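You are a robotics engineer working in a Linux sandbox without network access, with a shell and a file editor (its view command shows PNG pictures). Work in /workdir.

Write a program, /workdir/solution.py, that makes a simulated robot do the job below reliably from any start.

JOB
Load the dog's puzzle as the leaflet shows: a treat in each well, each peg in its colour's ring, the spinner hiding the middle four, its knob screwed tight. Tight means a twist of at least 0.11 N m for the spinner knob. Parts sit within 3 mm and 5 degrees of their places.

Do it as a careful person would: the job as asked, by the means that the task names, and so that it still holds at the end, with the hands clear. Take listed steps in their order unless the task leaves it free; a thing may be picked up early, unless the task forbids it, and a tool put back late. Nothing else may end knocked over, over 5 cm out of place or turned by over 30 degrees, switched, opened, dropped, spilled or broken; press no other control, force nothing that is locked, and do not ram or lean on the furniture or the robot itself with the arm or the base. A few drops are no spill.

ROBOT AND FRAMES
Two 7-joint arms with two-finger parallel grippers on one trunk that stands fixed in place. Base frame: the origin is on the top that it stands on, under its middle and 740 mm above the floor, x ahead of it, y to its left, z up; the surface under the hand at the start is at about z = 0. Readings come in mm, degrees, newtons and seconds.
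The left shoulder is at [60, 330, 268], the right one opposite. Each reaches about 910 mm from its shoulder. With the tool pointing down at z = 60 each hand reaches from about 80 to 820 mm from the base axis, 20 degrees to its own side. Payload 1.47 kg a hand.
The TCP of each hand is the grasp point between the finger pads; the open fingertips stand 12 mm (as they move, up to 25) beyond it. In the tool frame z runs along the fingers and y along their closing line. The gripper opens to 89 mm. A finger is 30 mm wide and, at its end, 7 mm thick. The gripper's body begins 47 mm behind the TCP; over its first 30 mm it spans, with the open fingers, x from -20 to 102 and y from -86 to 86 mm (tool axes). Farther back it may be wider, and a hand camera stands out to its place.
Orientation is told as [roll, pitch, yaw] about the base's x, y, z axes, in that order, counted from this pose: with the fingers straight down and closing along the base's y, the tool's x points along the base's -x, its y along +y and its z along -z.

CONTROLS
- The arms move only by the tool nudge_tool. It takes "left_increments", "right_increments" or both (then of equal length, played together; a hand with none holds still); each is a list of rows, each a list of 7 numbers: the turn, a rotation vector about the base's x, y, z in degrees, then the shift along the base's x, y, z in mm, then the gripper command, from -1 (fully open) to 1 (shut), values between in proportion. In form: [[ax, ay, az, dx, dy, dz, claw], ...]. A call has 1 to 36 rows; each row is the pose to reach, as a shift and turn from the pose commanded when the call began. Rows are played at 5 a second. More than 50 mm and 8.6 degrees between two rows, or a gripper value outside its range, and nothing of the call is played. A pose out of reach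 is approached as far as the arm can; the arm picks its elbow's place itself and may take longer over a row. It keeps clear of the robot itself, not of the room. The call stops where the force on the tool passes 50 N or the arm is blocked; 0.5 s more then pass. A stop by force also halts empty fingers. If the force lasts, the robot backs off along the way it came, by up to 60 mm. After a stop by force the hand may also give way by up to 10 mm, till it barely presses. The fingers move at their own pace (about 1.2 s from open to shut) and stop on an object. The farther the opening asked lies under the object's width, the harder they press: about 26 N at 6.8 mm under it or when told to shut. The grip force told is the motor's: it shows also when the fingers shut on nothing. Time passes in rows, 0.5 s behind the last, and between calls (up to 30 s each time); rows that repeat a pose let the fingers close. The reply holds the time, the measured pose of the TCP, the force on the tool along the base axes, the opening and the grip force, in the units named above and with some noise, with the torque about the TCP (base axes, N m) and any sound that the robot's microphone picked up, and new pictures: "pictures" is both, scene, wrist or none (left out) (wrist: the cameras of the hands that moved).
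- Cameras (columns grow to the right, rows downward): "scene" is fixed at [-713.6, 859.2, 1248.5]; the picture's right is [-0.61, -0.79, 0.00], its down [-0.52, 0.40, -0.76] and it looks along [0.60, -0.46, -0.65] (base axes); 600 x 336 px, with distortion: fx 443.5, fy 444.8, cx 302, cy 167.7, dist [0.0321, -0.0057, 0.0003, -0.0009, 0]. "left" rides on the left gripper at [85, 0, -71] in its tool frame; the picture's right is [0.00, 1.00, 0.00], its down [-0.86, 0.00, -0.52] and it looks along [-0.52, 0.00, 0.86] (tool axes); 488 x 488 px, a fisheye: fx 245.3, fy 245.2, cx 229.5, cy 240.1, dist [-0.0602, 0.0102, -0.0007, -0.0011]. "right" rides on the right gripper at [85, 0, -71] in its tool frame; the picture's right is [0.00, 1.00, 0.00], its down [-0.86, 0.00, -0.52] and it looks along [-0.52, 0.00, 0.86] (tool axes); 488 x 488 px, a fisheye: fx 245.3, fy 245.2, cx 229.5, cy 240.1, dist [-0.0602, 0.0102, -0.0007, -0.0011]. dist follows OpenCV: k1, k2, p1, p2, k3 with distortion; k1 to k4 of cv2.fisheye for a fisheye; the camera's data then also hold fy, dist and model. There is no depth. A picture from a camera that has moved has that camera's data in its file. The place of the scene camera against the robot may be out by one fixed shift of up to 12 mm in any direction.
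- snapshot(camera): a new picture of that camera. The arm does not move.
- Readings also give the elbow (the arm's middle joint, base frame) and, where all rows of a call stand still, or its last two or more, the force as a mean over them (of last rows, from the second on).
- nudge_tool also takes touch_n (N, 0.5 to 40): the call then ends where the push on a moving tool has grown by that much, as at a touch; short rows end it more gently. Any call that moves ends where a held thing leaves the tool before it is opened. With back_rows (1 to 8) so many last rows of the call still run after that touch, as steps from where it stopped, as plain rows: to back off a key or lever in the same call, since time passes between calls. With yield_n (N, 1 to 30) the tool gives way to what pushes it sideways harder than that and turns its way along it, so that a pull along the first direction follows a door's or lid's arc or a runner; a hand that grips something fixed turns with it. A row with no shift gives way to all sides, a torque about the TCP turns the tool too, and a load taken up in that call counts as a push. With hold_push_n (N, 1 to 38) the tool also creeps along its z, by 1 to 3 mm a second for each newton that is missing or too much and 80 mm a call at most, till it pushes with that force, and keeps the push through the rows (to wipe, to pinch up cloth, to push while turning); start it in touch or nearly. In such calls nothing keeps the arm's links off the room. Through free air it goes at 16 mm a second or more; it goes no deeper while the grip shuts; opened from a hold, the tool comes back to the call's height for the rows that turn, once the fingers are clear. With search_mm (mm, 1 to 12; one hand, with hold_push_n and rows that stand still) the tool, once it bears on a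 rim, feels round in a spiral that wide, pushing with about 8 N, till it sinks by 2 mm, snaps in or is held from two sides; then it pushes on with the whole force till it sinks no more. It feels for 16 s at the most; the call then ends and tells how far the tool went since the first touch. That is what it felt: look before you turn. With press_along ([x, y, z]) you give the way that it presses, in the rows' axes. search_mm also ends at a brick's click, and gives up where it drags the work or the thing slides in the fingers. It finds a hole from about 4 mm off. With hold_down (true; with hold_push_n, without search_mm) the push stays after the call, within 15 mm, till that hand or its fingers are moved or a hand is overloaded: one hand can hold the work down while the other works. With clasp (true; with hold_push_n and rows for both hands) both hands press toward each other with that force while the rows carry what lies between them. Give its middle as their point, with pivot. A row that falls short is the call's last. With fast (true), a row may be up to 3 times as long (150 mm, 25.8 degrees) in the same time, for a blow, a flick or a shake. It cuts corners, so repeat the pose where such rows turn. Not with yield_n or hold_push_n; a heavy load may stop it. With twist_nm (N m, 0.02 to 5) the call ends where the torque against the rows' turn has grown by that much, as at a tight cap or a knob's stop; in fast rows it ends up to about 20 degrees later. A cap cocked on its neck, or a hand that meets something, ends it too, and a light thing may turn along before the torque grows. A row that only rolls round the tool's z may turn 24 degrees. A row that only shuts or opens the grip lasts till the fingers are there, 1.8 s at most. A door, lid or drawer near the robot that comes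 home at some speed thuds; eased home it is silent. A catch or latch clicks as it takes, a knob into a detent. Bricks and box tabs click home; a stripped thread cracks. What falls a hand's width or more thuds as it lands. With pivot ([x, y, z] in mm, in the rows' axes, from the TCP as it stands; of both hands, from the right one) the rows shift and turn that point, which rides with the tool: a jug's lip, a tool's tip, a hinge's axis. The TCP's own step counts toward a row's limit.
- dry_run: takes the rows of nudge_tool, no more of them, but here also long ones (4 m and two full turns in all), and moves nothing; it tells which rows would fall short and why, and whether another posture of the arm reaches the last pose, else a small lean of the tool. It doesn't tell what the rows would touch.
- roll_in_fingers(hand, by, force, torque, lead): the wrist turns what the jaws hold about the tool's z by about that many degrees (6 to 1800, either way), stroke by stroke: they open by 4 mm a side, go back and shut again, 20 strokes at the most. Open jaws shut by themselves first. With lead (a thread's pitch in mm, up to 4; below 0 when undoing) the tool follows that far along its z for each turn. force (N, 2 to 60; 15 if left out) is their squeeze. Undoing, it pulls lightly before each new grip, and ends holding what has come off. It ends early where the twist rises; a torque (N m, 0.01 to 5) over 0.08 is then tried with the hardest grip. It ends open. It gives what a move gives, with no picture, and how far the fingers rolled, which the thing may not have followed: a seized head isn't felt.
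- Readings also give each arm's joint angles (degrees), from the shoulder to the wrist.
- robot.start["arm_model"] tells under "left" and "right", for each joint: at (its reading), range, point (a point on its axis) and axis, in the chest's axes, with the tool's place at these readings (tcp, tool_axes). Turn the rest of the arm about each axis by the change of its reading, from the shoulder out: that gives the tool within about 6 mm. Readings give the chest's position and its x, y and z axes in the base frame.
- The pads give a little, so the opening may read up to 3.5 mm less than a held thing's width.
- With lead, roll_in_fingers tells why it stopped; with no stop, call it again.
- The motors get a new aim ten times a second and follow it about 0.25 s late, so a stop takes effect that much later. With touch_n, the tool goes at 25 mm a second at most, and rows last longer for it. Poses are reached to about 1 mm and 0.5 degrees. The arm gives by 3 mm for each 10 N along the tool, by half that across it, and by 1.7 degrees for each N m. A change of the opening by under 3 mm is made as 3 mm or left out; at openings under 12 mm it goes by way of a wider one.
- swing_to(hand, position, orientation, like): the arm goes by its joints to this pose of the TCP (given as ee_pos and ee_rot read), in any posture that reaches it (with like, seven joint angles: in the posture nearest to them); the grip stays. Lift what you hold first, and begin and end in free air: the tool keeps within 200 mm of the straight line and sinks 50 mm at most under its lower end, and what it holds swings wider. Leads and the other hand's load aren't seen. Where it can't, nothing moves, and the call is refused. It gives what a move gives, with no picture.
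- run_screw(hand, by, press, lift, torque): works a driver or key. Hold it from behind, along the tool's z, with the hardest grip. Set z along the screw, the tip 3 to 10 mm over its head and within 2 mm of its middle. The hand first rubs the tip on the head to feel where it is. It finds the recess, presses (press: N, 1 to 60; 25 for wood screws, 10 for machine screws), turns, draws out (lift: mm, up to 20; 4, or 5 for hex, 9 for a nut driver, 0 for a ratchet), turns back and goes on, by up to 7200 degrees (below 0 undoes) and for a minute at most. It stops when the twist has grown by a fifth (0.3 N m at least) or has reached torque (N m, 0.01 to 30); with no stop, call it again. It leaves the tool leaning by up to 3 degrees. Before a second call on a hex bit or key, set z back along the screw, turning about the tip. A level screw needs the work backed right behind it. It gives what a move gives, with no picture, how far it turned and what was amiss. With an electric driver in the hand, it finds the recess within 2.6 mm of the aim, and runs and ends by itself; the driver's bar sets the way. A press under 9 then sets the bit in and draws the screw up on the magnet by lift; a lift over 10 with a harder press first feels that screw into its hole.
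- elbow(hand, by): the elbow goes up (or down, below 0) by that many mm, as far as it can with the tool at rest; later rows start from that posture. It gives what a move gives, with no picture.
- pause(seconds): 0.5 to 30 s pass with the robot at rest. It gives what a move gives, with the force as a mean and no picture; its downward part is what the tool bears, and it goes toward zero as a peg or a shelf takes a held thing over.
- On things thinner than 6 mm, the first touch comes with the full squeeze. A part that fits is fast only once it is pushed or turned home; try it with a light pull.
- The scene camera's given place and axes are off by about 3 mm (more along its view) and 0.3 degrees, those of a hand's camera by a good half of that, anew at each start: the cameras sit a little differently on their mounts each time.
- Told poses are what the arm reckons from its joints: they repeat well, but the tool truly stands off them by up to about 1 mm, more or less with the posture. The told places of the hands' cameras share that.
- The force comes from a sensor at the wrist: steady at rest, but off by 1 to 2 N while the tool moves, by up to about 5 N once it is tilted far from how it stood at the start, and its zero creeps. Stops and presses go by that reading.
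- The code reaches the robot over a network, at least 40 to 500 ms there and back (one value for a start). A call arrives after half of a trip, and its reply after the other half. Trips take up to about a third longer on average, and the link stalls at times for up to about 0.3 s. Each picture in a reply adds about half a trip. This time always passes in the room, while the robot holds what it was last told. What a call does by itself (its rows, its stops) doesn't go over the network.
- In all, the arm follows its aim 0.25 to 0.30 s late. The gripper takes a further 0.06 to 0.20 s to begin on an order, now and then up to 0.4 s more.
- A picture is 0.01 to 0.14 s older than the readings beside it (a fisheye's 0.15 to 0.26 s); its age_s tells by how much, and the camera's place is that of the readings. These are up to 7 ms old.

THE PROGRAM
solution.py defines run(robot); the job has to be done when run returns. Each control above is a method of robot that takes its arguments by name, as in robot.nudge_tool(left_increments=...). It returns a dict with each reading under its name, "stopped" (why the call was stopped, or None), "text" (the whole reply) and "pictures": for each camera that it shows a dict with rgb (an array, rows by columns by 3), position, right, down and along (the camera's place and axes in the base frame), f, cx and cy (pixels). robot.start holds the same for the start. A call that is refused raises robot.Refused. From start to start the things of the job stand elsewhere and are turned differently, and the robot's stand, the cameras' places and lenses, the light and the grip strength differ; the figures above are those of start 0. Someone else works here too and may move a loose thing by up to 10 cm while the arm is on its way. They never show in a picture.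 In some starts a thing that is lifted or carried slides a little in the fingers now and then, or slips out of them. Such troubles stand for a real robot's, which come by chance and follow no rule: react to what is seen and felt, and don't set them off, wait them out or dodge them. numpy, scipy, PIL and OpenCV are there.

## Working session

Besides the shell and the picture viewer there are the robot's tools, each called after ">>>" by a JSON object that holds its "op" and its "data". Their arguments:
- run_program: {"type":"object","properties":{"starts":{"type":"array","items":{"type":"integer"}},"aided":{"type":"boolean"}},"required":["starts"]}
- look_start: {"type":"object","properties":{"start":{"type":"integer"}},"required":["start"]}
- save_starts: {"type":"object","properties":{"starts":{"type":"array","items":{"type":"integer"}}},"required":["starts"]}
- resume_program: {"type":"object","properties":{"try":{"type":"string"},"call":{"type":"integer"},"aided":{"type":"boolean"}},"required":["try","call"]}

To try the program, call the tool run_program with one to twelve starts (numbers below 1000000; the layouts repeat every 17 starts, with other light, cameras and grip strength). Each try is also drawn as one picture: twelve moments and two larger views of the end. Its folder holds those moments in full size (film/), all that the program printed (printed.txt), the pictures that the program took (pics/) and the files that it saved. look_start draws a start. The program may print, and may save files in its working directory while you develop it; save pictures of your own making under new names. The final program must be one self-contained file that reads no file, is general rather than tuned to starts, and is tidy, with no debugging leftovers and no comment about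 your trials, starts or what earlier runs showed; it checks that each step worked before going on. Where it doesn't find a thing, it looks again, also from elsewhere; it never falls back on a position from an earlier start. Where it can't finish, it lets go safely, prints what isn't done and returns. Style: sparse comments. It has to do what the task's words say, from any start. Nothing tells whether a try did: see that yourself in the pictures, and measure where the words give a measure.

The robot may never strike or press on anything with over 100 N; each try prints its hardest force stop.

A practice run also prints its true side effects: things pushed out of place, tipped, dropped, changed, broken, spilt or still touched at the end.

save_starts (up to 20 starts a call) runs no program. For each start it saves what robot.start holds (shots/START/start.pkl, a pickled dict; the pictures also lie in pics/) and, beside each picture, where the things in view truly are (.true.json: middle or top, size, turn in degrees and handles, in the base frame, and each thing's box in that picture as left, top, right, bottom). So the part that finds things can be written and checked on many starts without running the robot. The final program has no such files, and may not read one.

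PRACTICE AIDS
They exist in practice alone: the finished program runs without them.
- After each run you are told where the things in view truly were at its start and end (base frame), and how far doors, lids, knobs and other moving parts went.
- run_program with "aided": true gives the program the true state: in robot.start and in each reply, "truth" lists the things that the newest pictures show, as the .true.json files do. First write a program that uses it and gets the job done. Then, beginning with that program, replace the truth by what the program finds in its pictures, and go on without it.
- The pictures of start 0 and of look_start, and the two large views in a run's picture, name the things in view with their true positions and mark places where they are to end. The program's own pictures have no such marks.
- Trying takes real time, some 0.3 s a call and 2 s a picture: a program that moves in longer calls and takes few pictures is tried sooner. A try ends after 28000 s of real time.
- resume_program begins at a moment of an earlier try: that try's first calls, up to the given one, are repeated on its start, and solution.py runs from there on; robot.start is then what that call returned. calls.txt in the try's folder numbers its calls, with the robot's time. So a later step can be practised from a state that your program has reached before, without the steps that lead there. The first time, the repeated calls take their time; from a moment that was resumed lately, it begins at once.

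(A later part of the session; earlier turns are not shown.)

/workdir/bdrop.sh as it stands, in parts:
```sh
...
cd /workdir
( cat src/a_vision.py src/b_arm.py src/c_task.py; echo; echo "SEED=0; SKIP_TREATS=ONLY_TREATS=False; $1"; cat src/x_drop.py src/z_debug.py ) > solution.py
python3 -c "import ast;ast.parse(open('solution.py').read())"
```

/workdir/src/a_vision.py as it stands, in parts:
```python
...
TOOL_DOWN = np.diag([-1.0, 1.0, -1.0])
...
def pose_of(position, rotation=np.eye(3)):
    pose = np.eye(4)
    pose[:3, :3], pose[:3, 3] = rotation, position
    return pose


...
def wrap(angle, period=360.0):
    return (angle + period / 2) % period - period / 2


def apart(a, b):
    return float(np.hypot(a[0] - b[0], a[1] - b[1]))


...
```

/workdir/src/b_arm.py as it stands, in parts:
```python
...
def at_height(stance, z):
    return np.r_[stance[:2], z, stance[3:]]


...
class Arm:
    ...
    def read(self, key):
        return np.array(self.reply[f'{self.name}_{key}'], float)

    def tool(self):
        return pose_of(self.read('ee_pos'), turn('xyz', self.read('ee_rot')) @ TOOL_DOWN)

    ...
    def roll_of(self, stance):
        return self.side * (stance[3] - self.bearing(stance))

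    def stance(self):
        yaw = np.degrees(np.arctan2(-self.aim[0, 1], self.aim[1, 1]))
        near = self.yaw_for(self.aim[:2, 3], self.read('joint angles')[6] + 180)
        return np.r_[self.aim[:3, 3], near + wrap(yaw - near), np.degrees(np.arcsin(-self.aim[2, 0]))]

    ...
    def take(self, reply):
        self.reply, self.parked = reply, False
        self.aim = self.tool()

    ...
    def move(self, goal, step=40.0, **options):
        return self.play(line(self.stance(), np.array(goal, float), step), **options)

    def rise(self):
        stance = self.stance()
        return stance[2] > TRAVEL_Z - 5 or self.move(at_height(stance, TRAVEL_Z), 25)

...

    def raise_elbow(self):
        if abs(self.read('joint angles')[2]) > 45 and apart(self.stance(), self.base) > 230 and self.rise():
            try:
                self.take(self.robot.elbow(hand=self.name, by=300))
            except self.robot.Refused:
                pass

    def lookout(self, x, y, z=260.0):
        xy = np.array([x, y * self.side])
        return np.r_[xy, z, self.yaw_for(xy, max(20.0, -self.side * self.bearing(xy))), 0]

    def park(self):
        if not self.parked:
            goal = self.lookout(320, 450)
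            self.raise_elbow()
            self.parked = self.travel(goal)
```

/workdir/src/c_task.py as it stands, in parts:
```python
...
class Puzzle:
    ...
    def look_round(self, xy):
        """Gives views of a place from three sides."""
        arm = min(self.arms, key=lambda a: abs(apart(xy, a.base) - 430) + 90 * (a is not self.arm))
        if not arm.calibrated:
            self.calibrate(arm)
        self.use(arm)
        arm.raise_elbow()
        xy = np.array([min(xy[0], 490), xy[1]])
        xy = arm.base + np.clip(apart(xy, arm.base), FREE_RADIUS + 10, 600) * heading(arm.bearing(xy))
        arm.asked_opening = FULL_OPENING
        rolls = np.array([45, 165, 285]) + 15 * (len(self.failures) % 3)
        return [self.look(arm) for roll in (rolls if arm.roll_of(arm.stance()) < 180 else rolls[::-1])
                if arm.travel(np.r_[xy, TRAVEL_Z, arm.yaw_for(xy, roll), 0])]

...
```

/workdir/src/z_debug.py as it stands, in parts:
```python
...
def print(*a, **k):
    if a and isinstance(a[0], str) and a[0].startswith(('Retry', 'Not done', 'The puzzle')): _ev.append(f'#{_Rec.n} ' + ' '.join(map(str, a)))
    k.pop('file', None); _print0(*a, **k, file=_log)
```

```bash
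cd /workdir; cat > dev/joints.py <<'E'
import pickle,sys,numpy as np
log=pickle.load(open(f'runs/{sys.argv[1]}/log.pkl','rb'))
h=sys.argv[2]; a,b=int(sys.argv[3]),int(sys.argv[4])
last=None
for i,(n,k,R) in enumerate(log):
    if a<=i<=b and isinstance(R,dict) and h+'_joint angles' in R:
        j=R[h+'_joint angles']
        if last is None or np.abs(np.array(j)-last).max()>6:
            print(i,n,j,'elb',R[h+'_elbow'],'p',R[h+'_ee_pos'],R[h+'_ee_rot']); last=np.array(j)
E
python3 dev/joints.py 016_start0 left 0 240 | cut -c1-200; python3 - <<'E'
import pickle
s=pickle.load(open('/workdir/shots/0/start.pkl','rb'))
for h in ('left','right'):
    print(h,[ (j['range']) for j in s['arm_model'][h]['joints']] if 'joints' in s['arm_model'][h] else s['arm_model'][h])
E
```

```text
0 start [52.9, -20.8, -42.4, 125.6, -14.7, 70.6, -162.6] elb [47.1, 405.0, 556.0] p [458.0, 298.2, 265.8] [0.0, 0.0, 0.0]
2 nudge_tool [36.9, -48.4, -27.4, 146.1, -20.5, 79.6, -138.2] elb [-76.0, 461.8, 498.0] p [329.8, 329.5, 260.1] [0.0, 0.0, 20.1]
4 nudge_tool [23.1, -49.3, -35.6, 143.3, -26.6, 81.0, -132.6] elb [-107.1, 434.1, 491.9] p [319.9, 450.8, 260.1] [0.0, -0.1, 44.8]
8 nudge_tool [56.0, -25.6, -14.3, 135.4, -6.5, 69.6, -134.7] elb [26.2, 404.2, 553.9] p [329.9, 108.7, 260.5] [0.0, 0.0, -0.1]
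10 nudge_tool [23.6, -49.4, -35.9, 143.3, -26.7, 81.2, -132.5] elb [-106.1, 436.1, 490.9] p [319.5, 449.8, 259.6] [-0.1, 0.1, 44.7]
14 nudge_tool [16.9, -48.2, -41.5, 140.0, -29.8, 81.4, -130.5] elb [-114.2, 418.9, 493.1] p [299.8, 520.4, 260.3] [0.0, 0.2, 58.1]
16 nudge_tool [23.3, -49.3, -35.7, 143.4, -26.5, 81.0, -132.6] elb [-106.0, 435.0, 491.8] p [319.6, 449.2, 259.4] [0.0, 0.1, 44.7]
20 nudge_tool [58.5, -29.8, -1.7, 139.4, -1.1, 70.2, -122.5] elb [9.2, 416.1, 548.0] p [240.4, 59.3, 259.6] [0.0, -0.2, 0.1]
22 nudge_tool [23.1, -49.1, -35.5, 143.2, -26.6, 81.2, -132.6] elb [-105.9, 434.1, 492.0] p [319.9, 450.3, 260.3] [0.3, 0.0, 44.9]
26 nudge_tool [66.3, -18.5, -11.6, 141.8, -4.5, 56.3, -138.9] elb [52.1, 375.0, 561.8] p [273.5, 36.6, 190.0] [0.0, 0.0, -16.6]
28 nudge_tool [55.8, -17.8, -3.7, 149.7, -1.5, 48.2, -82.6] elb [39.9, 364.7, 563.1] p [270.5, 59.1, 145.1] [0.1, 0.0, 44.1]
30 nudge_tool [48.0, -22.7, 7.9, 153.7, 4.0, 48.9, -14.0] elb [11.0, 373.9, 558.0] p [240.7, 64.5, 144.7] [-0.1, 0.0, 113.4]
32 nudge_tool [37.1, -20.6, 23.0, 150.6, 10.6, 49.2, 55.2] elb [2.0, 348.0, 558.9] p [226.8, 38.1, 144.7] [-0.2, -0.2, -176.6]
35 nudge_tool [17.1, -32.9, -25.0, 161.7, -53.2, 58.2, -64.0] elb [-47.0, 385.9, 540.0] p [335.3, 461.3, 145.5] [0.0, -29.9, 87.3]
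37 nudge_tool [15.8, -20.7, -28.0, 163.5, -60.6, 45.6, -55.6] elb [9.1, 369.8, 559.1] p [337.5, 462.6, 89.8] [0.1, -29.9, 87.4]
38 nudge_tool [15.1, -12.7, -29.1, 163.2, -65.4, 38.7, -49.7] elb [48.0, 360.0, 564.1] p [338.3, 462.7, 60.6] [0.1, -29.9, 87.4]
40 nudge_tool [14.6, -5.2, -29.4, 162.4, -70.4, 33.1, -43.2] elb [84.9, 350.0, 564.0] p [337.5, 461.5, 34.7] [0.1, -29.9, 87.4]
43 nudge_tool [17.3, -32.4, -25.1, 161.4, -53.1, 58.1, -63.9] elb [-45.0, 386.0, 541.1] p [336.8, 461.5, 145.4] [0.1, -29.9, 87.4]
45 nudge_tool [60.3, -18.7, 2.1, 155.9, -45.5, 36.9, -82.6] elb [35.9, 367.1, 561.9] p [286.3, 35.4, 144.9] [0.1, -29.9, -0.8]
48 nudge_tool [50.7, 27.2, -25.5, 105.9, 37.3, 101.0, -159.3] elb [189.0, 207.9, 507.0] p [324.0, 40.0, 145.0] [-0.4, 54.9, 8.7]
49 nudge_tool [50.0, 35.8, -23.9, 106.9, 39.9, 93.9, -164.8] elb [212.2, 183.1, 478.0] p [323.3, 40.8, 67.6] [-0.3, 54.9, 8.8]
51 nudge_tool [49.5, 26.7, -24.1, 106.2, 36.7, 100.5, -158.4] elb [190.1, 210.9, 508.0] p [323.7, 41.0, 145.8] [0.3, 54.8, 9.5]
54 nudge_tool [66.8, -8.8, -18.9, 140.7, -4.0, 47.5, -116.8] elb [77.0, 333.1, 564.9] p [323.5, 40.6, 144.9] [-0.1, -0.1, 12.4]
56 nudge_tool [54.5, -8.1, -6.9, 140.5, -1.3, 47.7, 1.2] elb [71.0, 325.0, 565.0] p [323.8, 40.9, 144.4] [0.0, -0.2, 132.6]
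58 nudge_tool [47.4, -8.1, 0.4, 140.5, -0.2, 47.8, 120.3] elb [66.9, 322.1, 566.0] p [323.4, 40.5, 144.8] [0.0, 0.2, -107.6]
61 nudge_tool [-18.2, -53.0, -48.4, 170.6, -10.9, 44.2, 109.4] elb [-155.1, 300.9, 472.0] p [272.7, 501.0, 145.1] [0.0, -29.8, -23.4]
63 nudge_tool [-12.1, -43.1, -59.3, 174.2, -12.3, 30.2, 103.6] elb [-126.0, 336.0, 500.0] p [273.0, 498.9, 90.8] [-0.1, -29.8, -23.5]
64 nudge_tool [-3.5, -36.1, -68.4, 175.0, -9.8, 20.8, 98.5] elb [-100.0, 369.3, 516.1] p [273.9, 498.8, 60.6] [0.0, -29.8, -23.5]
66 nudge_tool [8.7, -32.1, -81.1, 174.7, -6.4, 13.1, 92.6] elb [-78.9, 404.0, 521.2] p [273.3, 499.5, 34.7] [-0.1, -30.3, -23.4]
69 nudge_tool [-18.5, -53.0, -48.2, 170.8, -10.1, 44.1, 108.8] elb [-153.8, 300.1, 471.9] p [273.2, 499.4, 144.7] [-0.2, -30.2, -23.4]
70 elbow [-50.7, -39.5, -8.5, 169.3, 32.8, 49.8, 77.7] elb [-39.1, 222.0, 527.0] p [273.4, 499.8, 144.7] [-0.2, -30.2, -23.3]
73 nudge_tool [7.0, -32.8, 25.1, 161.9, 53.5, 57.6, 63.9] elb [-61.0, 322.1, 540.1] p [259.2, 97.4, 144.7] [0.3, -29.8, -111.3]
76 nudge_tool [-51.4, -46.2, 109.8, 113.2, 7.5, 95.4, 132.7] elb [-41.0, 123.9, 458.1] p [252.5, 65.2, 145.6] [0.3, 55.0, -91.4]
77 nudge_tool [-56.9, -53.7, 118.1, 113.9, 14.2, 88.1, 133.4] elb [-38.0, 94.9, 422.0] p [252.4, 65.9, 67.0] [-0.4, 55.3, -91.7]
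79 nudge_tool [-51.9, -46.8, 109.8, 112.9, 8.0, 95.8, 132.2] elb [-40.1, 122.2, 456.2] p [253.0, 65.7, 145.1] [-0.4, 55.1, -91.5]
82 elbow [-106.8, -20.8, 174.7, 112.4, -17.7, 98.7, 162.1] elb [109.1, 184.9, 523.0] p [253.1, 65.9, 144.9] [0.1, 55.0, -91.1]
83 nudge_tool [-100.2, 92.1, 134.2, 144.7, -52.6, 115.5, -37.5] elb [45.1, 625.8, 294.1] p [315.9, 374.4, 237.5] [0.0, 0.1, 90.0]
84 nudge_tool [-96.6, 101.2, 139.3, 135.8, -58.0, 131.0, -88.9] elb [60.1, 627.0, 250.1] p [319.7, 449.8, 259.6] [-0.1, 0.1, 44.7]
102 elbow [-174.5, 42.3, 156.5, 144.3, -16.1, 76.1, -143.6] elb [-99.1, 366.1, 517.0] p [319.7, 449.9, 260.1] [0.1, 0.0, 44.8]
104 nudge_tool [-154.4, 36.5, 159.0, 163.9, -47.3, 65.6, -55.1] elb [-53.2, 405.0, 532.9] p [315.8, 411.6, 144.4] [-0.1, -30.1, 89.8]
106 nudge_tool [-143.9, 28.0, 144.2, 165.9, -58.1, 57.7, -44.5] elb [-3.0, 414.2, 547.1] p [316.3, 411.4, 89.8] [-0.1, -29.9, 89.9]
107 nudge_tool [-142.4, 20.1, 140.4, 166.2, -62.1, 49.9, -40.1] elb [31.0, 394.8, 556.9] p [316.5, 411.4, 60.6] [-0.1, -29.9, 89.9]
109 nudge_tool [-140.7, 11.5, 137.3, 165.8, -65.2, 42.2, -35.6] elb [67.0, 370.9, 562.9] p [317.0, 411.3, 34.9] [-0.1, -29.9, 90.0]
112 nudge_tool [-141.7, 39.5, 147.7, 162.5, -52.5, 71.9, -50.1] elb [-42.0, 446.0, 522.2] p [316.6, 410.7, 145.4] [0.0, -30.0, 90.1]
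113 elbow [-160.8, 34.8, 165.3, 163.8, -43.8, 63.0, -57.4] elb [-53.9, 384.1, 538.0] p [316.8, 410.8, 145.0] [0.0, -30.1, 90.2]
115 nudge_tool [-100.8, 5.3, 148.7, 137.0, 19.2, 70.2, 35.0] elb [90.0, 318.0, 563.9] p [216.9, 45.0, 145.2] [0.3, -29.8, 176.6]
119 nudge_tool [-26.4, 38.4, 71.3, 122.7, 3.7, 83.6, -130.5] elb [257.0, 372.0, 486.8] p [227.8, 46.5, 145.0] [-0.1, 54.9, -2.8]
121 nudge_tool [-19.0, 46.6, 61.0, 123.7, -3.3, 74.8, -131.5] elb [293.2, 361.0, 450.9] p [227.6, 47.3, 66.2] [0.0, 54.9, -2.8]
123 nudge_tool [-26.3, 38.7, 71.5, 122.4, 3.2, 84.0, -130.1] elb [258.0, 372.0, 485.8] p [228.3, 46.5, 146.0] [0.2, 54.8, -3.0]
126 elbow [6.1, 18.2, 34.4, 121.2, 21.7, 89.2, -149.3] elb [189.0, 286.0, 533.0] p [228.2, 46.3, 145.7] [0.3, 54.9, -2.9]
127 nudge_tool [16.9, -27.5, 41.9, 151.5, 23.3, 51.9, -153.7] elb [-47.0, 326.0, 545.9] p [228.9, 47.4, 144.6] [-0.3, -0.1, -14.3]
129 nudge_tool [-4.8, -42.8, 61.5, 149.4, 42.3, 62.0, -48.8] elb [-115.8, 269.0, 500.0] p [227.9, 46.7, 143.9] [-0.2, 0.0, 105.6]
131 nudge_tool [-18.8, -65.4, 68.2, 146.8, 58.8, 80.6, 58.0] elb [-169.0, 201.0, 408.0] p [228.4, 47.2, 144.5] [0.0, 0.0, -134.2]
133 elbow [24.8, -24.8, 34.4, 151.7, 17.8, 50.5, 90.9] elb [-28.0, 337.9, 551.9] p [228.3, 47.1, 144.5] [0.0, 0.0, -134.3]
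135 nudge_tool [41.5, -61.4, -44.6, 141.4, -37.9, 91.0, -119.4] elb [-95.0, 516.1, 440.9] p [319.6, 450.0, 260.4] [0.1, 0.2, 45.0]
138 nudge_tool [70.1, -43.9, -15.6, 178.5, -96.1, 16.8, 97.8] elb [15.9, 491.0, 514.0] p [201.9, 48.9, 144.8] [0.0, 45.1, 134.2]
139 nudge_tool [82.4, -27.2, -23.3, 173.7, -126.6, 23.2, 132.5] elb [69.0, 423.1, 550.9] p [202.6, 47.4, 93.0] [0.0, 45.1, 134.2]
140 nudge_tool [88.6, -19.2, -26.2, 172.2, -135.6, 27.1, 145.6] elb [82.1, 382.9, 560.0] p [201.9, 47.8, 67.6] [-0.1, 45.0, 134.2]
142 nudge_tool [29.6, -47.1, 27.3, 172.7, -114.0, -12.2, 131.1] elb [-110.8, 399.0, 502.1] p [192.4, 56.9, 145.3] [-0.1, 45.0, 134.6]
143 nudge_tool [-50.6, -71.3, 74.5, 134.5, -114.1, -87.5, 175.1] elb [-74.0, 87.2, 374.9] p [200.2, 50.3, 144.7] [-0.1, 0.0, -177.7]
144 nudge_tool [-47.6, -49.1, 82.2, 130.0, -127.1, -70.2, 108.2] elb [-47.8, 135.1, 465.0] p [204.8, 44.4, 145.4] [0.2, 0.0, 102.0]
146 nudge_tool [-51.7, -18.7, 103.2, 125.0, -156.7, -52.9, 19.9] elb [34.9, 215.9, 542.0] p [205.6, 43.4, 145.1] [-0.2, 0.0, -17.8]
148 elbow [-57.6, -13.8, 112.3, 124.6, -163.3, -51.2, 27.0] elb [53.0, 229.2, 547.9] p [205.7, 44.5, 144.6] [-0.2, 0.1, -17.7]
150 nudge_tool [-66.2, -50.4, 65.7, 149.4, -153.9, -44.0, 47.0] elb [17.9, 117.0, 471.0] p [298.9, 359.5, 145.4] [0.2, -30.0, 69.2]
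152 nudge_tool [-70.9, -48.5, 77.0, 153.3, -147.3, -35.0, 47.3] elb [39.0, 113.0, 471.1] p [296.2, 359.3, 90.1] [0.3, -30.0, 69.2]
153 nudge_tool [-75.3, -47.4, 84.3, 154.2, -142.9, -30.2, 46.8] elb [56.9, 112.3, 470.0] p [296.9, 359.3, 60.9] [0.2, -30.0, 69.7]
156 nudge_tool [-65.8, -51.0, 65.4, 149.7, -153.6, -44.5, 47.1] elb [15.9, 114.9, 469.1] p [296.7, 358.3, 145.7] [0.1, -30.0, 69.7]
157 elbow [-57.0, -35.5, 68.1, 147.9, -174.9, -40.5, 74.7] elb [17.2, 174.0, 517.9] p [296.9, 358.2, 145.3] [0.1, -30.0, 69.7]
158 nudge_tool [-54.1, -3.6, 45.2, 134.5, -176.5, -48.2, -64.4] elb [101.0, 322.9, 563.0] p [328.0, 362.9, 144.8] [-0.1, 0.0, -53.1]
160 nudge_tool [-107.3, -47.8, 72.7, 140.7, -130.0, -67.5, 107.5] elb [169.1, 148.0, 475.9] p [328.0, 362.6, 145.1] [-0.1, 0.1, 174.0]
161 nudge_tool [-108.5, -51.4, 72.3, 141.3, -127.7, -70.1, 117.6] elb [177.0, 138.0, 462.8] p [327.3, 362.3, 145.1] [-0.1, 0.1, -173.1]
163 nudge_tool [-94.3, -18.6, 75.5, 135.8, -156.8, -51.4, 32.3] elb [116.9, 253.1, 550.1] p [327.8, 362.3, 145.1] [0.1, 0.0, 66.9]
167 nudge_tool [-132.7, -57.7, 90.2, 125.9, -147.8, -76.4, 104.0] elb [266.9, 184.2, 424.0] p [274.9, 442.3, 144.4] [-0.4, -30.0, 169.5]
169 nudge_tool [-135.8, -61.3, 97.5, 127.9, -141.5, -71.4, 103.0] elb [283.0, 185.9, 403.0] p [273.1, 441.4, 89.8] [0.2, -30.1, 169.3]
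172 nudge_tool [-139.4, -64.8, 105.4, 128.0, -135.3, -66.2, 102.8] elb [299.1, 192.1, 380.0] p [273.0, 441.8, 35.1] [0.1, -30.0, 169.3]
175 nudge_tool [-132.8, -57.8, 90.0, 126.2, -147.7, -76.7, 103.4] elb [267.0, 184.0, 423.8] p [273.4, 441.8, 144.9] [0.1, -30.0, 169.3]
176 elbow [-144.7, -28.0, 119.2, 123.3, -173.3, -67.2, 137.7] elb [217.1, 275.0, 515.0] p [273.4, 442.1, 144.5] [0.0, -29.9, 169.3]
180 nudge_tool [-75.0, -58.4, 116.1, 83.0, -153.8, -85.9, 119.8] elb [38.0, 65.1, 401.9] p [244.5, -17.2, 145.4] [-0.2, -30.1, 79.0]
182 elbow [-88.5, -46.3, 145.7, 81.5, -174.8, -81.9, 138.2] elb [82.9, 87.9, 438.9] p [244.7, -17.2, 145.9] [-0.2, -30.0, 79.0]
184 nudge_tool [-113.1, -19.9, 130.3, 154.0, -87.7, -68.8, 15.9] elb [148.1, 224.9, 531.9] p [252.6, 17.2, 144.0] [0.0, 54.9, 79.2]
185 nudge_tool [-119.8, -39.9, 141.5, 152.8, -73.8, -79.2, 1.4] elb [197.2, 155.9, 467.1] p [252.8, 17.1, 67.2] [0.0, 54.9, 79.2]
187 nudge_tool [-112.7, -19.3, 129.9, 154.5, -87.4, -68.3, 16.0] elb [147.0, 227.0, 533.0] p [252.3, 17.4, 144.9] [-0.1, 54.9, 79.7]
190 elbow [-122.8, -16.5, 139.8, 154.3, -89.2, -64.6, 15.8] elb [153.9, 246.0, 538.1] p [252.2, 17.3, 144.9] [0.0, 55.0, 79.5]
191 nudge_tool [-83.4, -19.5, 133.0, 113.5, -162.4, -54.2, 57.4] elb [83.0, 195.0, 532.0] p [252.7, 16.5, 145.2] [0.0, 0.1, 16.6]
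193 nudge_tool [-63.8, -37.0, 100.5, 116.7, -138.1, -63.1, 153.7] elb [24.9, 142.0, 495.8] p [252.6, 17.3, 145.0] [0.3, -0.1, 136.6]
195 nudge_tool [-61.6, -63.6, 83.2, 120.4, -116.3, -82.1, 175.6] elb [-18.1, 77.0, 404.1] p [253.0, 16.5, 144.9] [-0.2, 0.2, 177.4]
199 nudge_tool [-58.0, -8.4, 29.3, 119.6, -175.4, -67.7, 14.2] elb [82.9, 318.8, 564.9] p [319.5, 451.0, 259.9] [-0.2, -0.1, 44.9]
215 nudge_tool [-114.8, -40.7, 105.3, 123.6, -156.0, -75.6, 134.6] elb [190.9, 167.9, 480.8] p [292.0, 315.2, 144.4] [0.3, -30.4, 162.1]
217 nudge_tool [-119.1, -45.0, 112.4, 125.5, -150.6, -68.9, 133.3] elb [210.0, 159.9, 461.0] p [290.6, 312.3, 89.9] [-0.1, -29.9, 162.3]
220 nudge_tool [-124.5, -50.9, 119.4, 125.5, -144.3, -63.6, 129.9] elb [236.0, 155.0, 433.1] p [289.7, 312.9, 34.6] [0.4, -29.9, 162.0]
223 nudge_tool [-113.4, -39.7, 104.9, 124.2, -156.5, -75.0, 135.9] elb [184.9, 169.1, 485.1] p [289.7, 312.9, 145.5] [-0.2, -29.9, 162.2]
224 elbow [-128.5, -24.6, 129.1, 122.7, -170.3, -70.6, 155.0] elb [186.9, 235.9, 520.9] p [290.0, 312.9, 145.2] [-0.2, -29.9, 162.2]
226 nudge_tool [-59.2, -44.1, 100.1, 111.8, -150.4, -41.5, 35.0] elb [-3.0, 123.1, 472.0] p [354.6, -9.5, 145.2] [0.2, -29.9, 2.0]
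228 elbow [-64.6, -33.9, 114.6, 110.2, -172.7, -38.4, 55.6] elb [24.9, 145.0, 498.8] p [354.2, -9.5, 144.9] [0.2, -30.0, 2.0]
234 nudge_tool [-127.2, -31.2, 171.9, 89.1, -175.0, -63.4, -175.4] elb [185.1, 178.0, 492.0] p [357.2, 4.5, 145.6] [-0.1, -3.4, 141.2]
left {'at': [52.88, -20.77, -42.43, 125.65, -14.73, 70.6, -162.65], 'range': [[-175.0, 175.0], [-116.0, 118.0], [-175.0, 175.0], [-3.0, 181.0], [-175.0, 175.0], [-95.0, 178.0], [-175.0, 175.0]], 'point': [[60.0, 330.0, 0.0], [60.0, 330.0, 0.0], [-2.7, 412.9, 274.0], [47.4, 405.3, 287.7], [385.4, 320.4, 244.7], [385.4, 320.4, 244.7], [458.0, 297.8, 147.7]], 'axis': [[0.0, 0.0, -1.0], [0.7974, 0.6035, 0.0], [0.214, -0.2828, -0.935], [0.2078, 0.9484, -0.2393], [-0.9004, 0.2811, 0.3322], [0.2982, 0.9545, 0.0006], [-0.0001, -0.0005, 1.0]], 'slides': [False, False, False, False, False, False, False], 'tcp': [458.0, 297.9, -2.1], 'tool_axes': [[-1.0, 0.0, -0.0001], [0.0, 1.0, 0.0005], [0.0001, 0.0005, -1.0]]}
right {'at': [11.04, 6.97, 22.34, 88.63, -2.51, 84.92, -146.61], 'range': [[-175.0, 175.0], [-116.0, 118.0], [-175.0, 175.0], [-3.0, 181.0], [-175.0, 175.0], [-95.0, 178.0], [-175.0, 175.0]], 'point': [[60.0, -330.0, 0.0], [60.0, -330.0, 0.0], [94.9, -323.2, 290.9], [138.4, -294.4, 285.0], [430.7, -105.5, 331.8], [430.7, -105.5, 331.8], [494.0, -63.4, 234.8]], 'axis': [[0.0, 0.0, 1.0], [-0.1915, 0.9815, 0.0], [0.1191, 0.0232, 0.9926], [-0.5474, 0.8356, 0.0461], [0.831, 0.5492, -0.0884], [-0.5512, 0.8344, 0.0025], [-0.0013, 0.0021, -1.0]], 'slides': [False, False, False, False, False, False, False], 'tcp': [493.8, -63.1, 85.0], 'tool_axes': [[-1.0, -0.0011, 0.0013], [-0.0011, 1.0, 0.0021], [-0.0013, 0.0021, -1.0]]}
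```

```bash
cd /workdir; cat > dev/t40.py <<'E'
import pickle,sys,glob,numpy as np
np.set_printoptions(linewidth=200,suppress=True,precision=0)
for f in sorted(glob.glob('runs/009*/log.pkl')+glob.glob('runs/010*/log.pkl')+glob.glob('runs/01[3-6]*/log.pkl')):
    log=pickle.load(open(f,'rb'))
    J=np.array([R[h+'_joint angles'] for n,k,R in log if isinstance(R,dict) and 'left_joint angles' in R for h in ('left','right')])
    print(f[5:-8],J.min(0),J.max(0))
E
python3 dev/t40.py; python3 dev/joints.py 010_start20 right 0 12 | cut -c1-200
```

```text
009_start10 [-164.  -50.  -77.   84.  -55.   23. -160.] [ 65.  66. 175. 176.  38.  95. 169.]
009_start11 [ -56.  -53.  -33.   86.  -24.   24. -152.] [ 61.  42. 122. 176.  36.  86. 176.]
009_start12 [ -47.  -60.  -61.  104.  -53.   18. -162.] [ 69.  32.  72. 176.  51.  95. 151.]
009_start13 [ -16.  -68.  -74.   92.  -68.   25. -151.] [111.  36.  72. 178.  26.  94. 158.]
009_start15 [ -35.  -76.  -70.   73.  -48.   23. -163.] [ 75.  50.  75. 177.  25. 103. 163.]
009_start2 [ -35.  -67.  -49.   62.  -42.   24. -171.] [ 86.  53. 114. 178.  37.  96. 139.]
009_start3 [  -8.  -71.  -48.  107.  -44.   24. -148.] [ 82.  26.  71. 178.  57. 100. 175.]
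009_start4 [ -37.  -73.  -72.  102.  -46.   24. -158.] [102.  34. 106. 176.  43. 100. 158.]
009_start5 [ -40.  -70.  -83.   62.  -76.   24. -160.] [ 93.  54.  90. 175.  55.  94. 155.]
009_start6 [ -39.  -97.  -85.   98.  -74.   22. -146.] [ 99.  31.  94. 176.  50. 126. 164.]
009_start7 [ -59.  -67. -102.   70.  -42.   25. -146.] [ 99.  48.  57. 181.  38.  84. 176.]
009_start8 [ -44.  -75.  -88.   80.  -82.   24. -158.] [113.  50.  71. 177.  27.  93. 140.]
010_start16 [ -21.  -74.  -77.  104.  -57.   18. -153.] [ 76.  29.  62. 177.  21. 102. 164.]
010_start17 [ -17.  -63.  -77.  105.  -42.   24. -158.] [ 83.  32.  75. 174.  42.  93. 148.]
010_start18 [ -13.  -59.  -50.  103.  -36.   20. -156.] [ 86.  30.  68. 176.  33.  89. 175.]
010_start19 [ -15.  -54.  -47.   72.  -34.   24. -172.] [ 80.  43.  27. 175.  15.  96. 128.]
010_start20 [-149.  -72.  -55.  107.  -50.   24. -155.] [ 85.  81. 170. 178.  57. 109. 175.]
010_start21 [ -41.  -73.  -75.  101.  -53.   24. -155.] [ 76.  35. 110. 176.  34. 101. 160.]
010_start22 [-109.  -76.  -85.   62.  -80.   24. -162.] [ 98.  90. 135. 176.  46. 118. 158.]
010_start23 [ -35.  -92.  -86.   98.  -80.   22. -148.] [112.  35.  77. 176.  41. 121. 165.]
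010_start24 [ -62.  -66.  -96.   88.  -54.   22. -146.] [ 98.  41. 117. 181.  37.  83. 175.]
010_start25 [ -44.  -71.  -88.   81.  -79.   24. -158.] [ 97.  46.  76. 177.  20.  87. 140.]
010_start26 [-127.  -64.  -66.  107.  -76.   24. -158.] [ 72.  83. 128. 176.  52.  96. 169.]
010_start27 [-139.  -67.  -88.   83.  -77.   23. -159.] [102.  60. 161. 177.  46.  99. 142.]
013_start2 [  -5.  -67. -105.   99.  -78.  -14. -171.] [118.  30.  71. 175. 142.  90. 138.]
013_start3 [ -17.  -77. -129.  102. -139.  -54. -166.] [129.  47.  83. 179. 105. 104. 164.]
014_start4 [  -9.  -56.  -46.  121. -139.   21. -158.] [ 77.  15.  56. 176.  19.  86. 161.]
014_start5 [   1.  -51.  -64.  111.  -63.   29. -142.] [ 91.  30.  48. 164.  30.  95. 159.]
015_start4 [ -26.  -61.  -76.   73. -139.  -44. -176.] [107.  52.  99. 176. 139. 106. 164.]
015_start5 [-175.  -93. -102.   71. -149.  -24. -156.] [129. 102. 166. 175. 100. 130. 176.]
016_start0 [-174.  -71.  -81.   82. -176.  -88. -175.] [ 91. 101. 175. 178. 145. 131. 176.]
016_start3 [ -18.  -89. -105.   88. -116.  -60. -176.] [120.  43.  59. 181. 140. 113. 151.]
0 start [76.0, -40.3, -46.0, 130.1, -28.1, 81.5, -137.7] elb [58.1, -495.9, 514.8] p [396.8, -237.4, 285.2] [0.0, 0.0, 0.0]
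1 elbow [42.3, -27.5, -22.1, 131.6, -10.4, 74.4, -154.7] elb [5.0, -407.0, 549.8] p [396.9, -237.3, 284.9] [0.0, 0.0, 0.0]
2 nudge_tool [15.8, -46.1, -31.0, 143.9, -22.2, 78.5, -137.3] elb [-106.1, -405.1, 503.9] p [319.4, -450.4, 259.9] [0.1, -0.1, -44.9]
```

```bash
cd /workdir; cat src/a_vision.py src/b_arm.py > solution.py; cat >> solution.py <<'E'

def run(robot):
    a = Arm(robot, 'left')
    a.asked_opening = 0 if a.read('gripper_force') > 10 else 50
    print(a.read('joint angles'), a.stance())
    print(a.move(at_height(a.stance(), 260)), a.read('joint angles'))
    g = a.lookout(320, 450)
    for goal, like in ((g, [23, -49, -36, 143, -27, 81, -132]),):
        try:
            r = robot.swing_to(hand='left', position=goal[:3].tolist(), orientation=[0, 0, float(goal[3])], like=like)
            print(r['text'][:900]); a.take(r); break
        except robot.Refused as e:
            print('refused', e)
    print(a.read('joint angles'), a.stance())
E
```

```text
(no output)
```

>>> {"op": "resume_program", "data": {"try": "016_start0", "call": 234}}

```text
start 0: the program ran to its end; ended at 472 s after 2 calls; force stops 0; side effects: dp treat7 is still touched; picture: runs/017_start0/film.png
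truly, at the start (base frame, mm): dog puzzle board middle [252.0, 41.0, 39.0], turned -49.0 degrees; dog treat middle [284.0, 495.0, 12.0], turned -109.0 degrees; dog treat middle [262.0, 444.0, 12.0], turned -109.0 degrees; dog treat middle [247.0, 389.0, 12.0], turned -109.0 degrees; dog treat middle [224.0, 334.0, 12.0], turned -109.0 degrees; dog treat middle [338.0, 474.0, 12.0], turned -109.0 degrees; dog treat middle [317.0, 424.0, 12.0], turned -109.0 degrees; dog treat middle [301.0, 371.0, 12.0], turned -109.0 degrees; dog treat middle [280.0, 316.0, 12.0], turned -109.0 degrees; puzzle peg middle [464.0, -251.0, 26.0], turned 29.0 degrees; puzzle peg middle [452.0, -402.0, 26.0], turned 115.0 degrees; puzzle peg middle [484.0, -85.0, 26.0], turned -34.0 degrees; puzzle peg middle [278.0, -251.0, 26.0], turned 19.0 degrees; clover spinner middle [599.0, 268.0, 14.0], turned -105.0 degrees; spinner knob middle [113.0, -229.0, 10.0], turned 98.0 degrees; leaflet middle [651.0, -55.0, 133.0], turned -84.0 degrees
truly, at the end (base frame, mm): dog puzzle board middle [252.0, 41.0, 39.0], turned -49.0 degrees; dog treat middle [256.0, 93.0, 16.0], turned -174.0 degrees; dog treat middle [249.0, -10.0, 16.0], turned 149.0 degrees; dog treat middle [247.0, 389.0, 12.0], turned -109.0 degrees; dog treat middle [224.0, 334.0, 12.0], turned -109.0 degrees; dog treat middle [294.0, 39.0, 16.0], turned 176.0 degrees; dog treat middle [202.0, 45.0, 16.0], turned 177.0 degrees; dog treat middle [258.0, 343.0, 12.0], turned -109.0 degrees; dog treat middle [358.0, 5.0, 235.0], turned -130.0 degrees; puzzle peg middle [464.0, -251.0, 26.0], turned 29.0 degrees; puzzle peg middle [452.0, -402.0, 26.0], turned 115.0 degrees; puzzle peg middle [484.0, -85.0, 26.0], turned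 -34.0 degrees; puzzle peg middle [278.0, -251.0, 26.0], turned 19.0 degrees; clover spinner middle [599.0, 268.0, 14.0], turned -105.0 degrees; spinner knob middle [113.0, -229.0, 10.0], turned 98.0 degrees; leaflet middle [651.0, -55.0, 133.0], turned -84.0 degrees
[-127.2  -31.2  171.9   89.1 -175.   -63.4 -175.4] [ 357.3           4.5         145.7        -218.80593064    3.4       ]
True [-126.1  -27.2  169.7   76.4 -175.   -80.2 -175.2]
refused it found no way there; nothing moved
[-126.1  -27.2  169.7   76.4 -175.   -80.2 -175.2] [ 357.3           4.625       259.95       -218.78093065    3.4000173 ]
```

```bash
cd /workdir; python3 - <<'E'
import pickle
s=pickle.load(open('/workdir/shots/0/start.pkl','rb'))
print([k for k in s if 'chest' in k], s['chest position'], s['chest axes'])
import re
p='src/b_arm.py'; t=open(p).read()
old=t[t.index("    def raise_elbow(self):"):t.index("    def lookout(")]
new='''    def pose_at(self, joints):
        model = self.robot.start['arm_model'][self.name]
        pose = pose_of(self.reply['chest position'], np.transpose(self.reply['chest axes']))
        for point, axis, angle in zip(np.array(model['point']), np.array(model['axis']), joints - model['at']):
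            rotation = Rotation.from_rotvec(axis * angle, degrees=True).as_matrix()
            pose = pose @ pose_of(point - rotation @ point, rotation)
        return pose @ pose_of(model['tcp'], np.transpose(model['tool_axes']))

    def unwind(self):
        """Turns a wound-up shoulder or wrist back, with the forearm high over the table."""
        self.move(at_height(self.stance(), 260))
        joints = self.read('joint angles')
        raised = np.r_[joints[0], 0, joints[2], 100, joints[4:]]
        plain = np.array([np.clip(wrap(joints[0] + joints[2]), -20, 40), 0, 0, 100, 0, 80, 0])
        for start, end in ((joints, raised), (raised, plain)):
            for like in np.linspace(start, end, 2 + int(abs(end - start).max() / 45))[1:]:
                pose = self.pose_at(like)
                angles = Rotation.from_matrix(pose[:3, :3] @ TOOL_DOWN).as_euler('xyz', degrees=True)
                self.take(self.robot.swing_to(hand=self.name, position=pose[:3, 3].tolist(), orientation=angles.tolist(), like=like.tolist()))

    def straighten(self):
        """Keeps the arm in its plain posture, with the elbow up."""
        joints = self.read('joint angles')
        try:
            if abs(joints[2]) > 140 or abs(joints[4]) > 150 or joints[5] < -5:
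                self.unwind()
            elif abs(joints[2]) > 45 and apart(self.stance(), self.base) > 230 and self.rise():
                self.take(self.robot.elbow(hand=self.name, by=300))
        except self.robot.Refused:
            pass

'''
t=t.replace(old,new).replace('self.raise_elbow()','self.straighten()')
open(p,'w').write(t)
p='src/c_task.py'; t=open(p).read(); t=t.replace('raise_elbow','straighten'); open(p,'w').write(t)
E
cat src/a_vision.py src/b_arm.py > solution.py; cat >> solution.py <<'E'

def run(robot):
    import pickle
    if 'arm_model' not in robot.start: robot.start['arm_model'] = pickle.load(open('/workdir/shots/0/start.pkl','rb'))['arm_model']
    np.set_printoptions(precision=1, suppress=True, linewidth=200)
    a = Arm(robot, 'left')
    a.asked_opening = 0 if a.read('gripper_force') > 10 else 50
    print(a.read('joint angles'), a.stance(), a.pose_at(a.read('joint angles'))[:3], a.tool()[:3])
    t0 = a.take
    def take(r):
        t0(r); print(r['t'], a.read('joint angles'), a.read('ee_pos'), a.read('ee_rot'), a.read('elbow'), r['stopped'])
    a.take = take
    a.unwind()
    print(a.stance(), a.roll_of(a.stance()))
    a.park()
E
```

```text
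['chest position', 'chest axes'] [-0.1, -0.1, 267.9] [[1.0, 0.0004, 0.0], [-0.0004, 1.0, 0.0], [0.0, 0.0, 1.0]]
```

>>> {"op": "resume_program", "data": {"try": "016_start0", "call": 234}}

```text
start 0: the program crashed; ended at 476 s after 4 calls; force stops 0; side effects: dp treat7 is still touched; picture: runs/018_start0/film.png
truly, at the start (base frame, mm): dog puzzle board middle [252.0, 41.0, 39.0], turned -49.0 degrees; dog treat middle [284.0, 495.0, 12.0], turned -109.0 degrees; dog treat middle [262.0, 444.0, 12.0], turned -109.0 degrees; dog treat middle [247.0, 389.0, 12.0], turned -109.0 degrees; dog treat middle [224.0, 334.0, 12.0], turned -109.0 degrees; dog treat middle [338.0, 474.0, 12.0], turned -109.0 degrees; dog treat middle [317.0, 424.0, 12.0], turned -109.0 degrees; dog treat middle [301.0, 371.0, 12.0], turned -109.0 degrees; dog treat middle [280.0, 316.0, 12.0], turned -109.0 degrees; puzzle peg middle [464.0, -251.0, 26.0], turned 29.0 degrees; puzzle peg middle [452.0, -402.0, 26.0], turned 115.0 degrees; puzzle peg middle [484.0, -85.0, 26.0], turned -34.0 degrees; puzzle peg middle [278.0, -251.0, 26.0], turned 19.0 degrees; clover spinner middle [599.0, 268.0, 14.0], turned -105.0 degrees; spinner knob middle [113.0, -229.0, 10.0], turned 98.0 degrees; leaflet middle [651.0, -55.0, 133.0], turned -84.0 degrees
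truly, at the end (base frame, mm): dog puzzle board middle [252.0, 41.0, 39.0], turned -49.0 degrees; dog treat middle [256.0, 93.0, 16.0], turned -174.0 degrees; dog treat middle [249.0, -10.0, 16.0], turned 149.0 degrees; dog treat middle [247.0, 389.0, 12.0], turned -109.0 degrees; dog treat middle [224.0, 334.0, 12.0], turned -109.0 degrees; dog treat middle [294.0, 39.0, 16.0], turned 176.0 degrees; dog treat middle [258.0, 343.0, 12.0], turned -109.0 degrees; dog treat middle [334.0, -159.0, 398.0], turned -46.0 degrees; puzzle peg middle [464.0, -251.0, 26.0], turned 29.0 degrees; puzzle peg middle [452.0, -402.0, 26.0], turned 115.0 degrees; puzzle peg middle [484.0, -85.0, 26.0], turned -34.0 degrees; puzzle peg middle [278.0, -251.0, 26.0], turned 19.0 degrees; clover spinner middle [599.0, 268.0, 14.0], turned -105.0 degrees; spinner knob middle [113.0, -229.0, 10.0], turned 98.0 degrees; can of pet food middle [705.0, -505.0, 55.0], turned -115.0 degrees
[-127.2  -31.2  171.9   89.1 -175.   -63.4 -175.4] [ 357.3    4.5  145.7 -218.8    3.4] [[  0.8  -0.6  -0.  357.3]
 [ -0.6  -0.8   0.    4.3]
 [ -0.1  -0.   -1.  145.6]] [[  0.8  -0.6  -0.  357.3]
 [ -0.6  -0.8   0.    4.5]
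 [ -0.1  -0.   -1.  145.7]]
472.1 [-126.1  -27.2  169.7   76.4 -175.   -80.2 -175.2] [357.3   5.  259.8] [ -0.1  -3.4 141.3] [174.  190.1 504.9] None
473.4 [-121.4    0.   164.9   99.9 -174.8  -80.3 -175.3] [281.   88.3 332.9] [  5.1  -0.7 142.1] [ 98.  293.9 561.2] None
475.6 [ -82.1    0.1  124.8  100.1 -131.4  -40.2 -131.5] [ 328.2 -139.8  412.2] [  54.6  -17.4 -156.3] [ 98.9 294.7 560.9] None
Traceback (most recent call last):
  File "solution.py", line 753, in run
    a.unwind()
    ~~~~~~~~^^
  File "solution.py", line 719, in unwind
    self.take(self.robot.swing_to(hand=self.name, position=pose[:3, 3].tolist(), orientation=angles.tolist(), like=like.tolist()))
              ~~~~~~~~~~~~~~~~~~~^^^^^^^^^^^^^^^^^^^^^^^^^^^^^^^^^^^^^^^^^^^^^^^^^^^^^^^^^^^^^^^^^^^^^^^^^^^^^^^^^^^^^^^^^^^^^^^^
Refused: it found no way there; nothing moved
```

```bash
cd /workdir; cat > dev/t41.py <<'E'
import pickle,sys,numpy as np
exec(open('src/a_vision.py').read()+open('src/b_arm.py').read())
np.set_printoptions(precision=1, suppress=True, linewidth=200)
class R: start=pickle.load(open('shots/0/start.pkl','rb'))
a=Arm(R,'left')
j=np.array([-126.1,-27.2,169.7,76.4,-175.,-80.2,-175.2])
raised = np.r_[j[0], 0, j[2], 100, j[4:]]
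plain = np.array([40, 0, 0, 100, 0, 80, 0])
for q in np.linspace(raised,plain,9): P=a.pose_at(q); print(q,P[:3,3],P[:3,2],Rotation.from_matrix(P[:3, :3] @ TOOL_DOWN).as_euler('xyz', degrees=True))
E
python3 dev/t41.py
```

```text
[-126.1    0.   169.7  100.  -175.   -80.2 -175.2] [280.9  88.6 332.2] [-0.1 -0.1 -1. ] [  4.9  -0.6 142.1]
[-105.3    0.   148.5  100.  -153.1  -60.2 -153.3] [288.5 -40.5 346.7] [-0.  -0.5 -0.8] [ 31.8   3.2 173.9]
[ -84.6    0.   127.3  100.  -131.2  -40.2 -131.4] [ 328.3 -139.9  412.5] [ 0.2 -0.8 -0.6] [  54.7  -17.5 -156.1]
[ -63.8    0.   106.1  100.  -109.4  -20.1 -109.5] [ 402.5 -180.3  491.1] [ 0.5 -0.8 -0.3] [  63.1  -52.5 -130. ]
[-43.    0.   84.8 100.  -87.5  -0.1 -87.6] [ 491.1 -157.9  538.3] [ 0.7 -0.7 -0.2] [-25.9 -78.9 -15.5]
[-22.3   0.   63.6 100.  -65.6  19.9 -65.7] [560.2 -94.9 527.9] [ 0.9 -0.4 -0.3] [-65.5 -43.2  50.4]
[ -1.5   0.   42.4 100.  -43.8  39.9 -43.8] [577.7 -26.8 465.2] [ 0.8 -0.1 -0.6] [-53.3  -9.1  75.8]
[ 19.2   0.   21.2 100.  -21.9  60.  -21.9] [529.5  15.7 384.5] [ 0.5  0.  -0.9] [-27.4   8.5 107.9]
[ 40.   0.   0. 100.   0.  80.   0.] [427.  22. 331.] [-0. -0. -1.] [  0.   0. 140.]
```

```bash
cd /workdir; python3 - <<'E'
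p='src/b_arm.py'; t=open(p).read()
old=t[t.index("        joints = self.read('joint angles')\n        raised"):t.index("            for like in np.linspace")]
new='''        joints = self.read('joint angles')
        stops = np.array([joints, np.r_[-joints[2], 0, joints[2], 100, joints[4:]],
                          [0, 0, 0, 100, joints[4], 80, 0], [0, 0, 0, 100, 0, 80, 0]])
        for start, end in zip(stops, stops[1:]):
'''
t=t.replace(old,new)
open(p,'w').write(t)
s=open('solution.py').read(); tail=s[s.index('\ndef run(robot):'):]
open('solution.py','w').write(open('src/a_vision.py').read()+t+tail)
E
```

```text
(no output)
```

>>> {"op": "resume_program", "data": {"try": "016_start0", "call": 234}}

```text
start 0: the program crashed; ended at 481 s after 6 calls; force stops 0; side effects: dp treat7 is still touched; picture: runs/019_start0/film.png
truly, at the start (base frame, mm): dog puzzle board middle [252.0, 41.0, 39.0], turned -49.0 degrees; dog treat middle [284.0, 495.0, 12.0], turned -109.0 degrees; dog treat middle [262.0, 444.0, 12.0], turned -109.0 degrees; dog treat middle [247.0, 389.0, 12.0], turned -109.0 degrees; dog treat middle [224.0, 334.0, 12.0], turned -109.0 degrees; dog treat middle [338.0, 474.0, 12.0], turned -109.0 degrees; dog treat middle [317.0, 424.0, 12.0], turned -109.0 degrees; dog treat middle [301.0, 371.0, 12.0], turned -109.0 degrees; dog treat middle [280.0, 316.0, 12.0], turned -109.0 degrees; puzzle peg middle [464.0, -251.0, 26.0], turned 29.0 degrees; puzzle peg middle [452.0, -402.0, 26.0], turned 115.0 degrees; puzzle peg middle [484.0, -85.0, 26.0], turned -34.0 degrees; puzzle peg middle [278.0, -251.0, 26.0], turned 19.0 degrees; clover spinner middle [599.0, 268.0, 14.0], turned -105.0 degrees; spinner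 knob middle [113.0, -229.0, 10.0], turned 98.0 degrees; leaflet middle [651.0, -55.0, 133.0], turned -84.0 degrees
truly, at the end (base frame, mm): dog puzzle board middle [252.0, 41.0, 39.0], turned -49.0 degrees; dog treat middle [256.0, 93.0, 16.0], turned -174.0 degrees; dog treat middle [249.0, -10.0, 16.0], turned 149.0 degrees; dog treat middle [247.0, 389.0, 12.0], turned -109.0 degrees; dog treat middle [224.0, 334.0, 12.0], turned -109.0 degrees; dog treat middle [294.0, 39.0, 16.0], turned 176.0 degrees; dog treat middle [258.0, 343.0, 12.0], turned -109.0 degrees; dog treat middle [737.0, 342.0, 646.0], turned 115.0 degrees; puzzle peg middle [464.0, -251.0, 26.0], turned 29.0 degrees; puzzle peg middle [452.0, -402.0, 26.0], turned 115.0 degrees; puzzle peg middle [484.0, -85.0, 26.0], turned -34.0 degrees; puzzle peg middle [278.0, -251.0, 26.0], turned 19.0 degrees; clover spinner middle [599.0, 268.0, 14.0], turned -105.0 degrees; spinner knob middle [113.0, -229.0, 10.0], turned 98.0 degrees; can of pet food middle [705.0, -505.0, 55.0], turned -115.0 degrees
[-127.2  -31.2  171.9   89.1 -175.   -63.4 -175.4] [ 357.3    4.5  145.7 -218.8    3.4] [[  0.8  -0.6  -0.  357.3]
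 [ -0.6  -0.8   0.    4.3]
 [ -0.1  -0.   -1.  145.6]] [[  0.8  -0.6  -0.  357.3]
 [ -0.6  -0.8   0.    4.5]
 [ -0.1  -0.   -1.  145.7]]
472.1 [-126.1  -27.2  169.7   76.4 -175.   -80.2 -175.2] [357.3   5.  259.8] [ -0.1  -3.4 141.3] [174.  190.1 504.9] None
473.5 [-151.6   -0.2  151.5   99.9 -175.   -80.4 -175.4] [386.4 308.1 332. ] [   4.8   -0.9 -174.4] [113.  329.9 561.2] None
475.4 [-143.     0.1  143.   100.1 -175.2  -40.1 -131.3] [563.  311.7 340.3] [  34.9   21.1 -122.1] [112.  329.9 561. ] None
478.4 [ -98.     0.    98.   100.1 -174.9    0.1  -87.9] [693.2 323.1 460.1] [ 80.   -7.1 -88.7] [112.9 330.  561. ] None
480.5 [ -92.6    0.    92.7  100.1 -174.8   40.   -44.1] [715.  338.4 634.3] [ 132.8  -43.  -118.5] [111.9 330.  561. ] None
Traceback (most recent call last):
  File "solution.py", line 753, in run
    a.unwind()
    ~~~~~~~~^^
  File "solution.py", line 719, in unwind
    self.take(self.robot.swing_to(hand=self.name, position=pose[:3, 3].tolist(), orientation=angles.tolist(), like=like.tolist()))
              ~~~~~~~~~~~~~~~~~~~^^^^^^^^^^^^^^^^^^^^^^^^^^^^^^^^^^^^^^^^^^^^^^^^^^^^^^^^^^^^^^^^^^^^^^^^^^^^^^^^^^^^^^^^^^^^^^^^
Refused: it found no way there; nothing moved
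```

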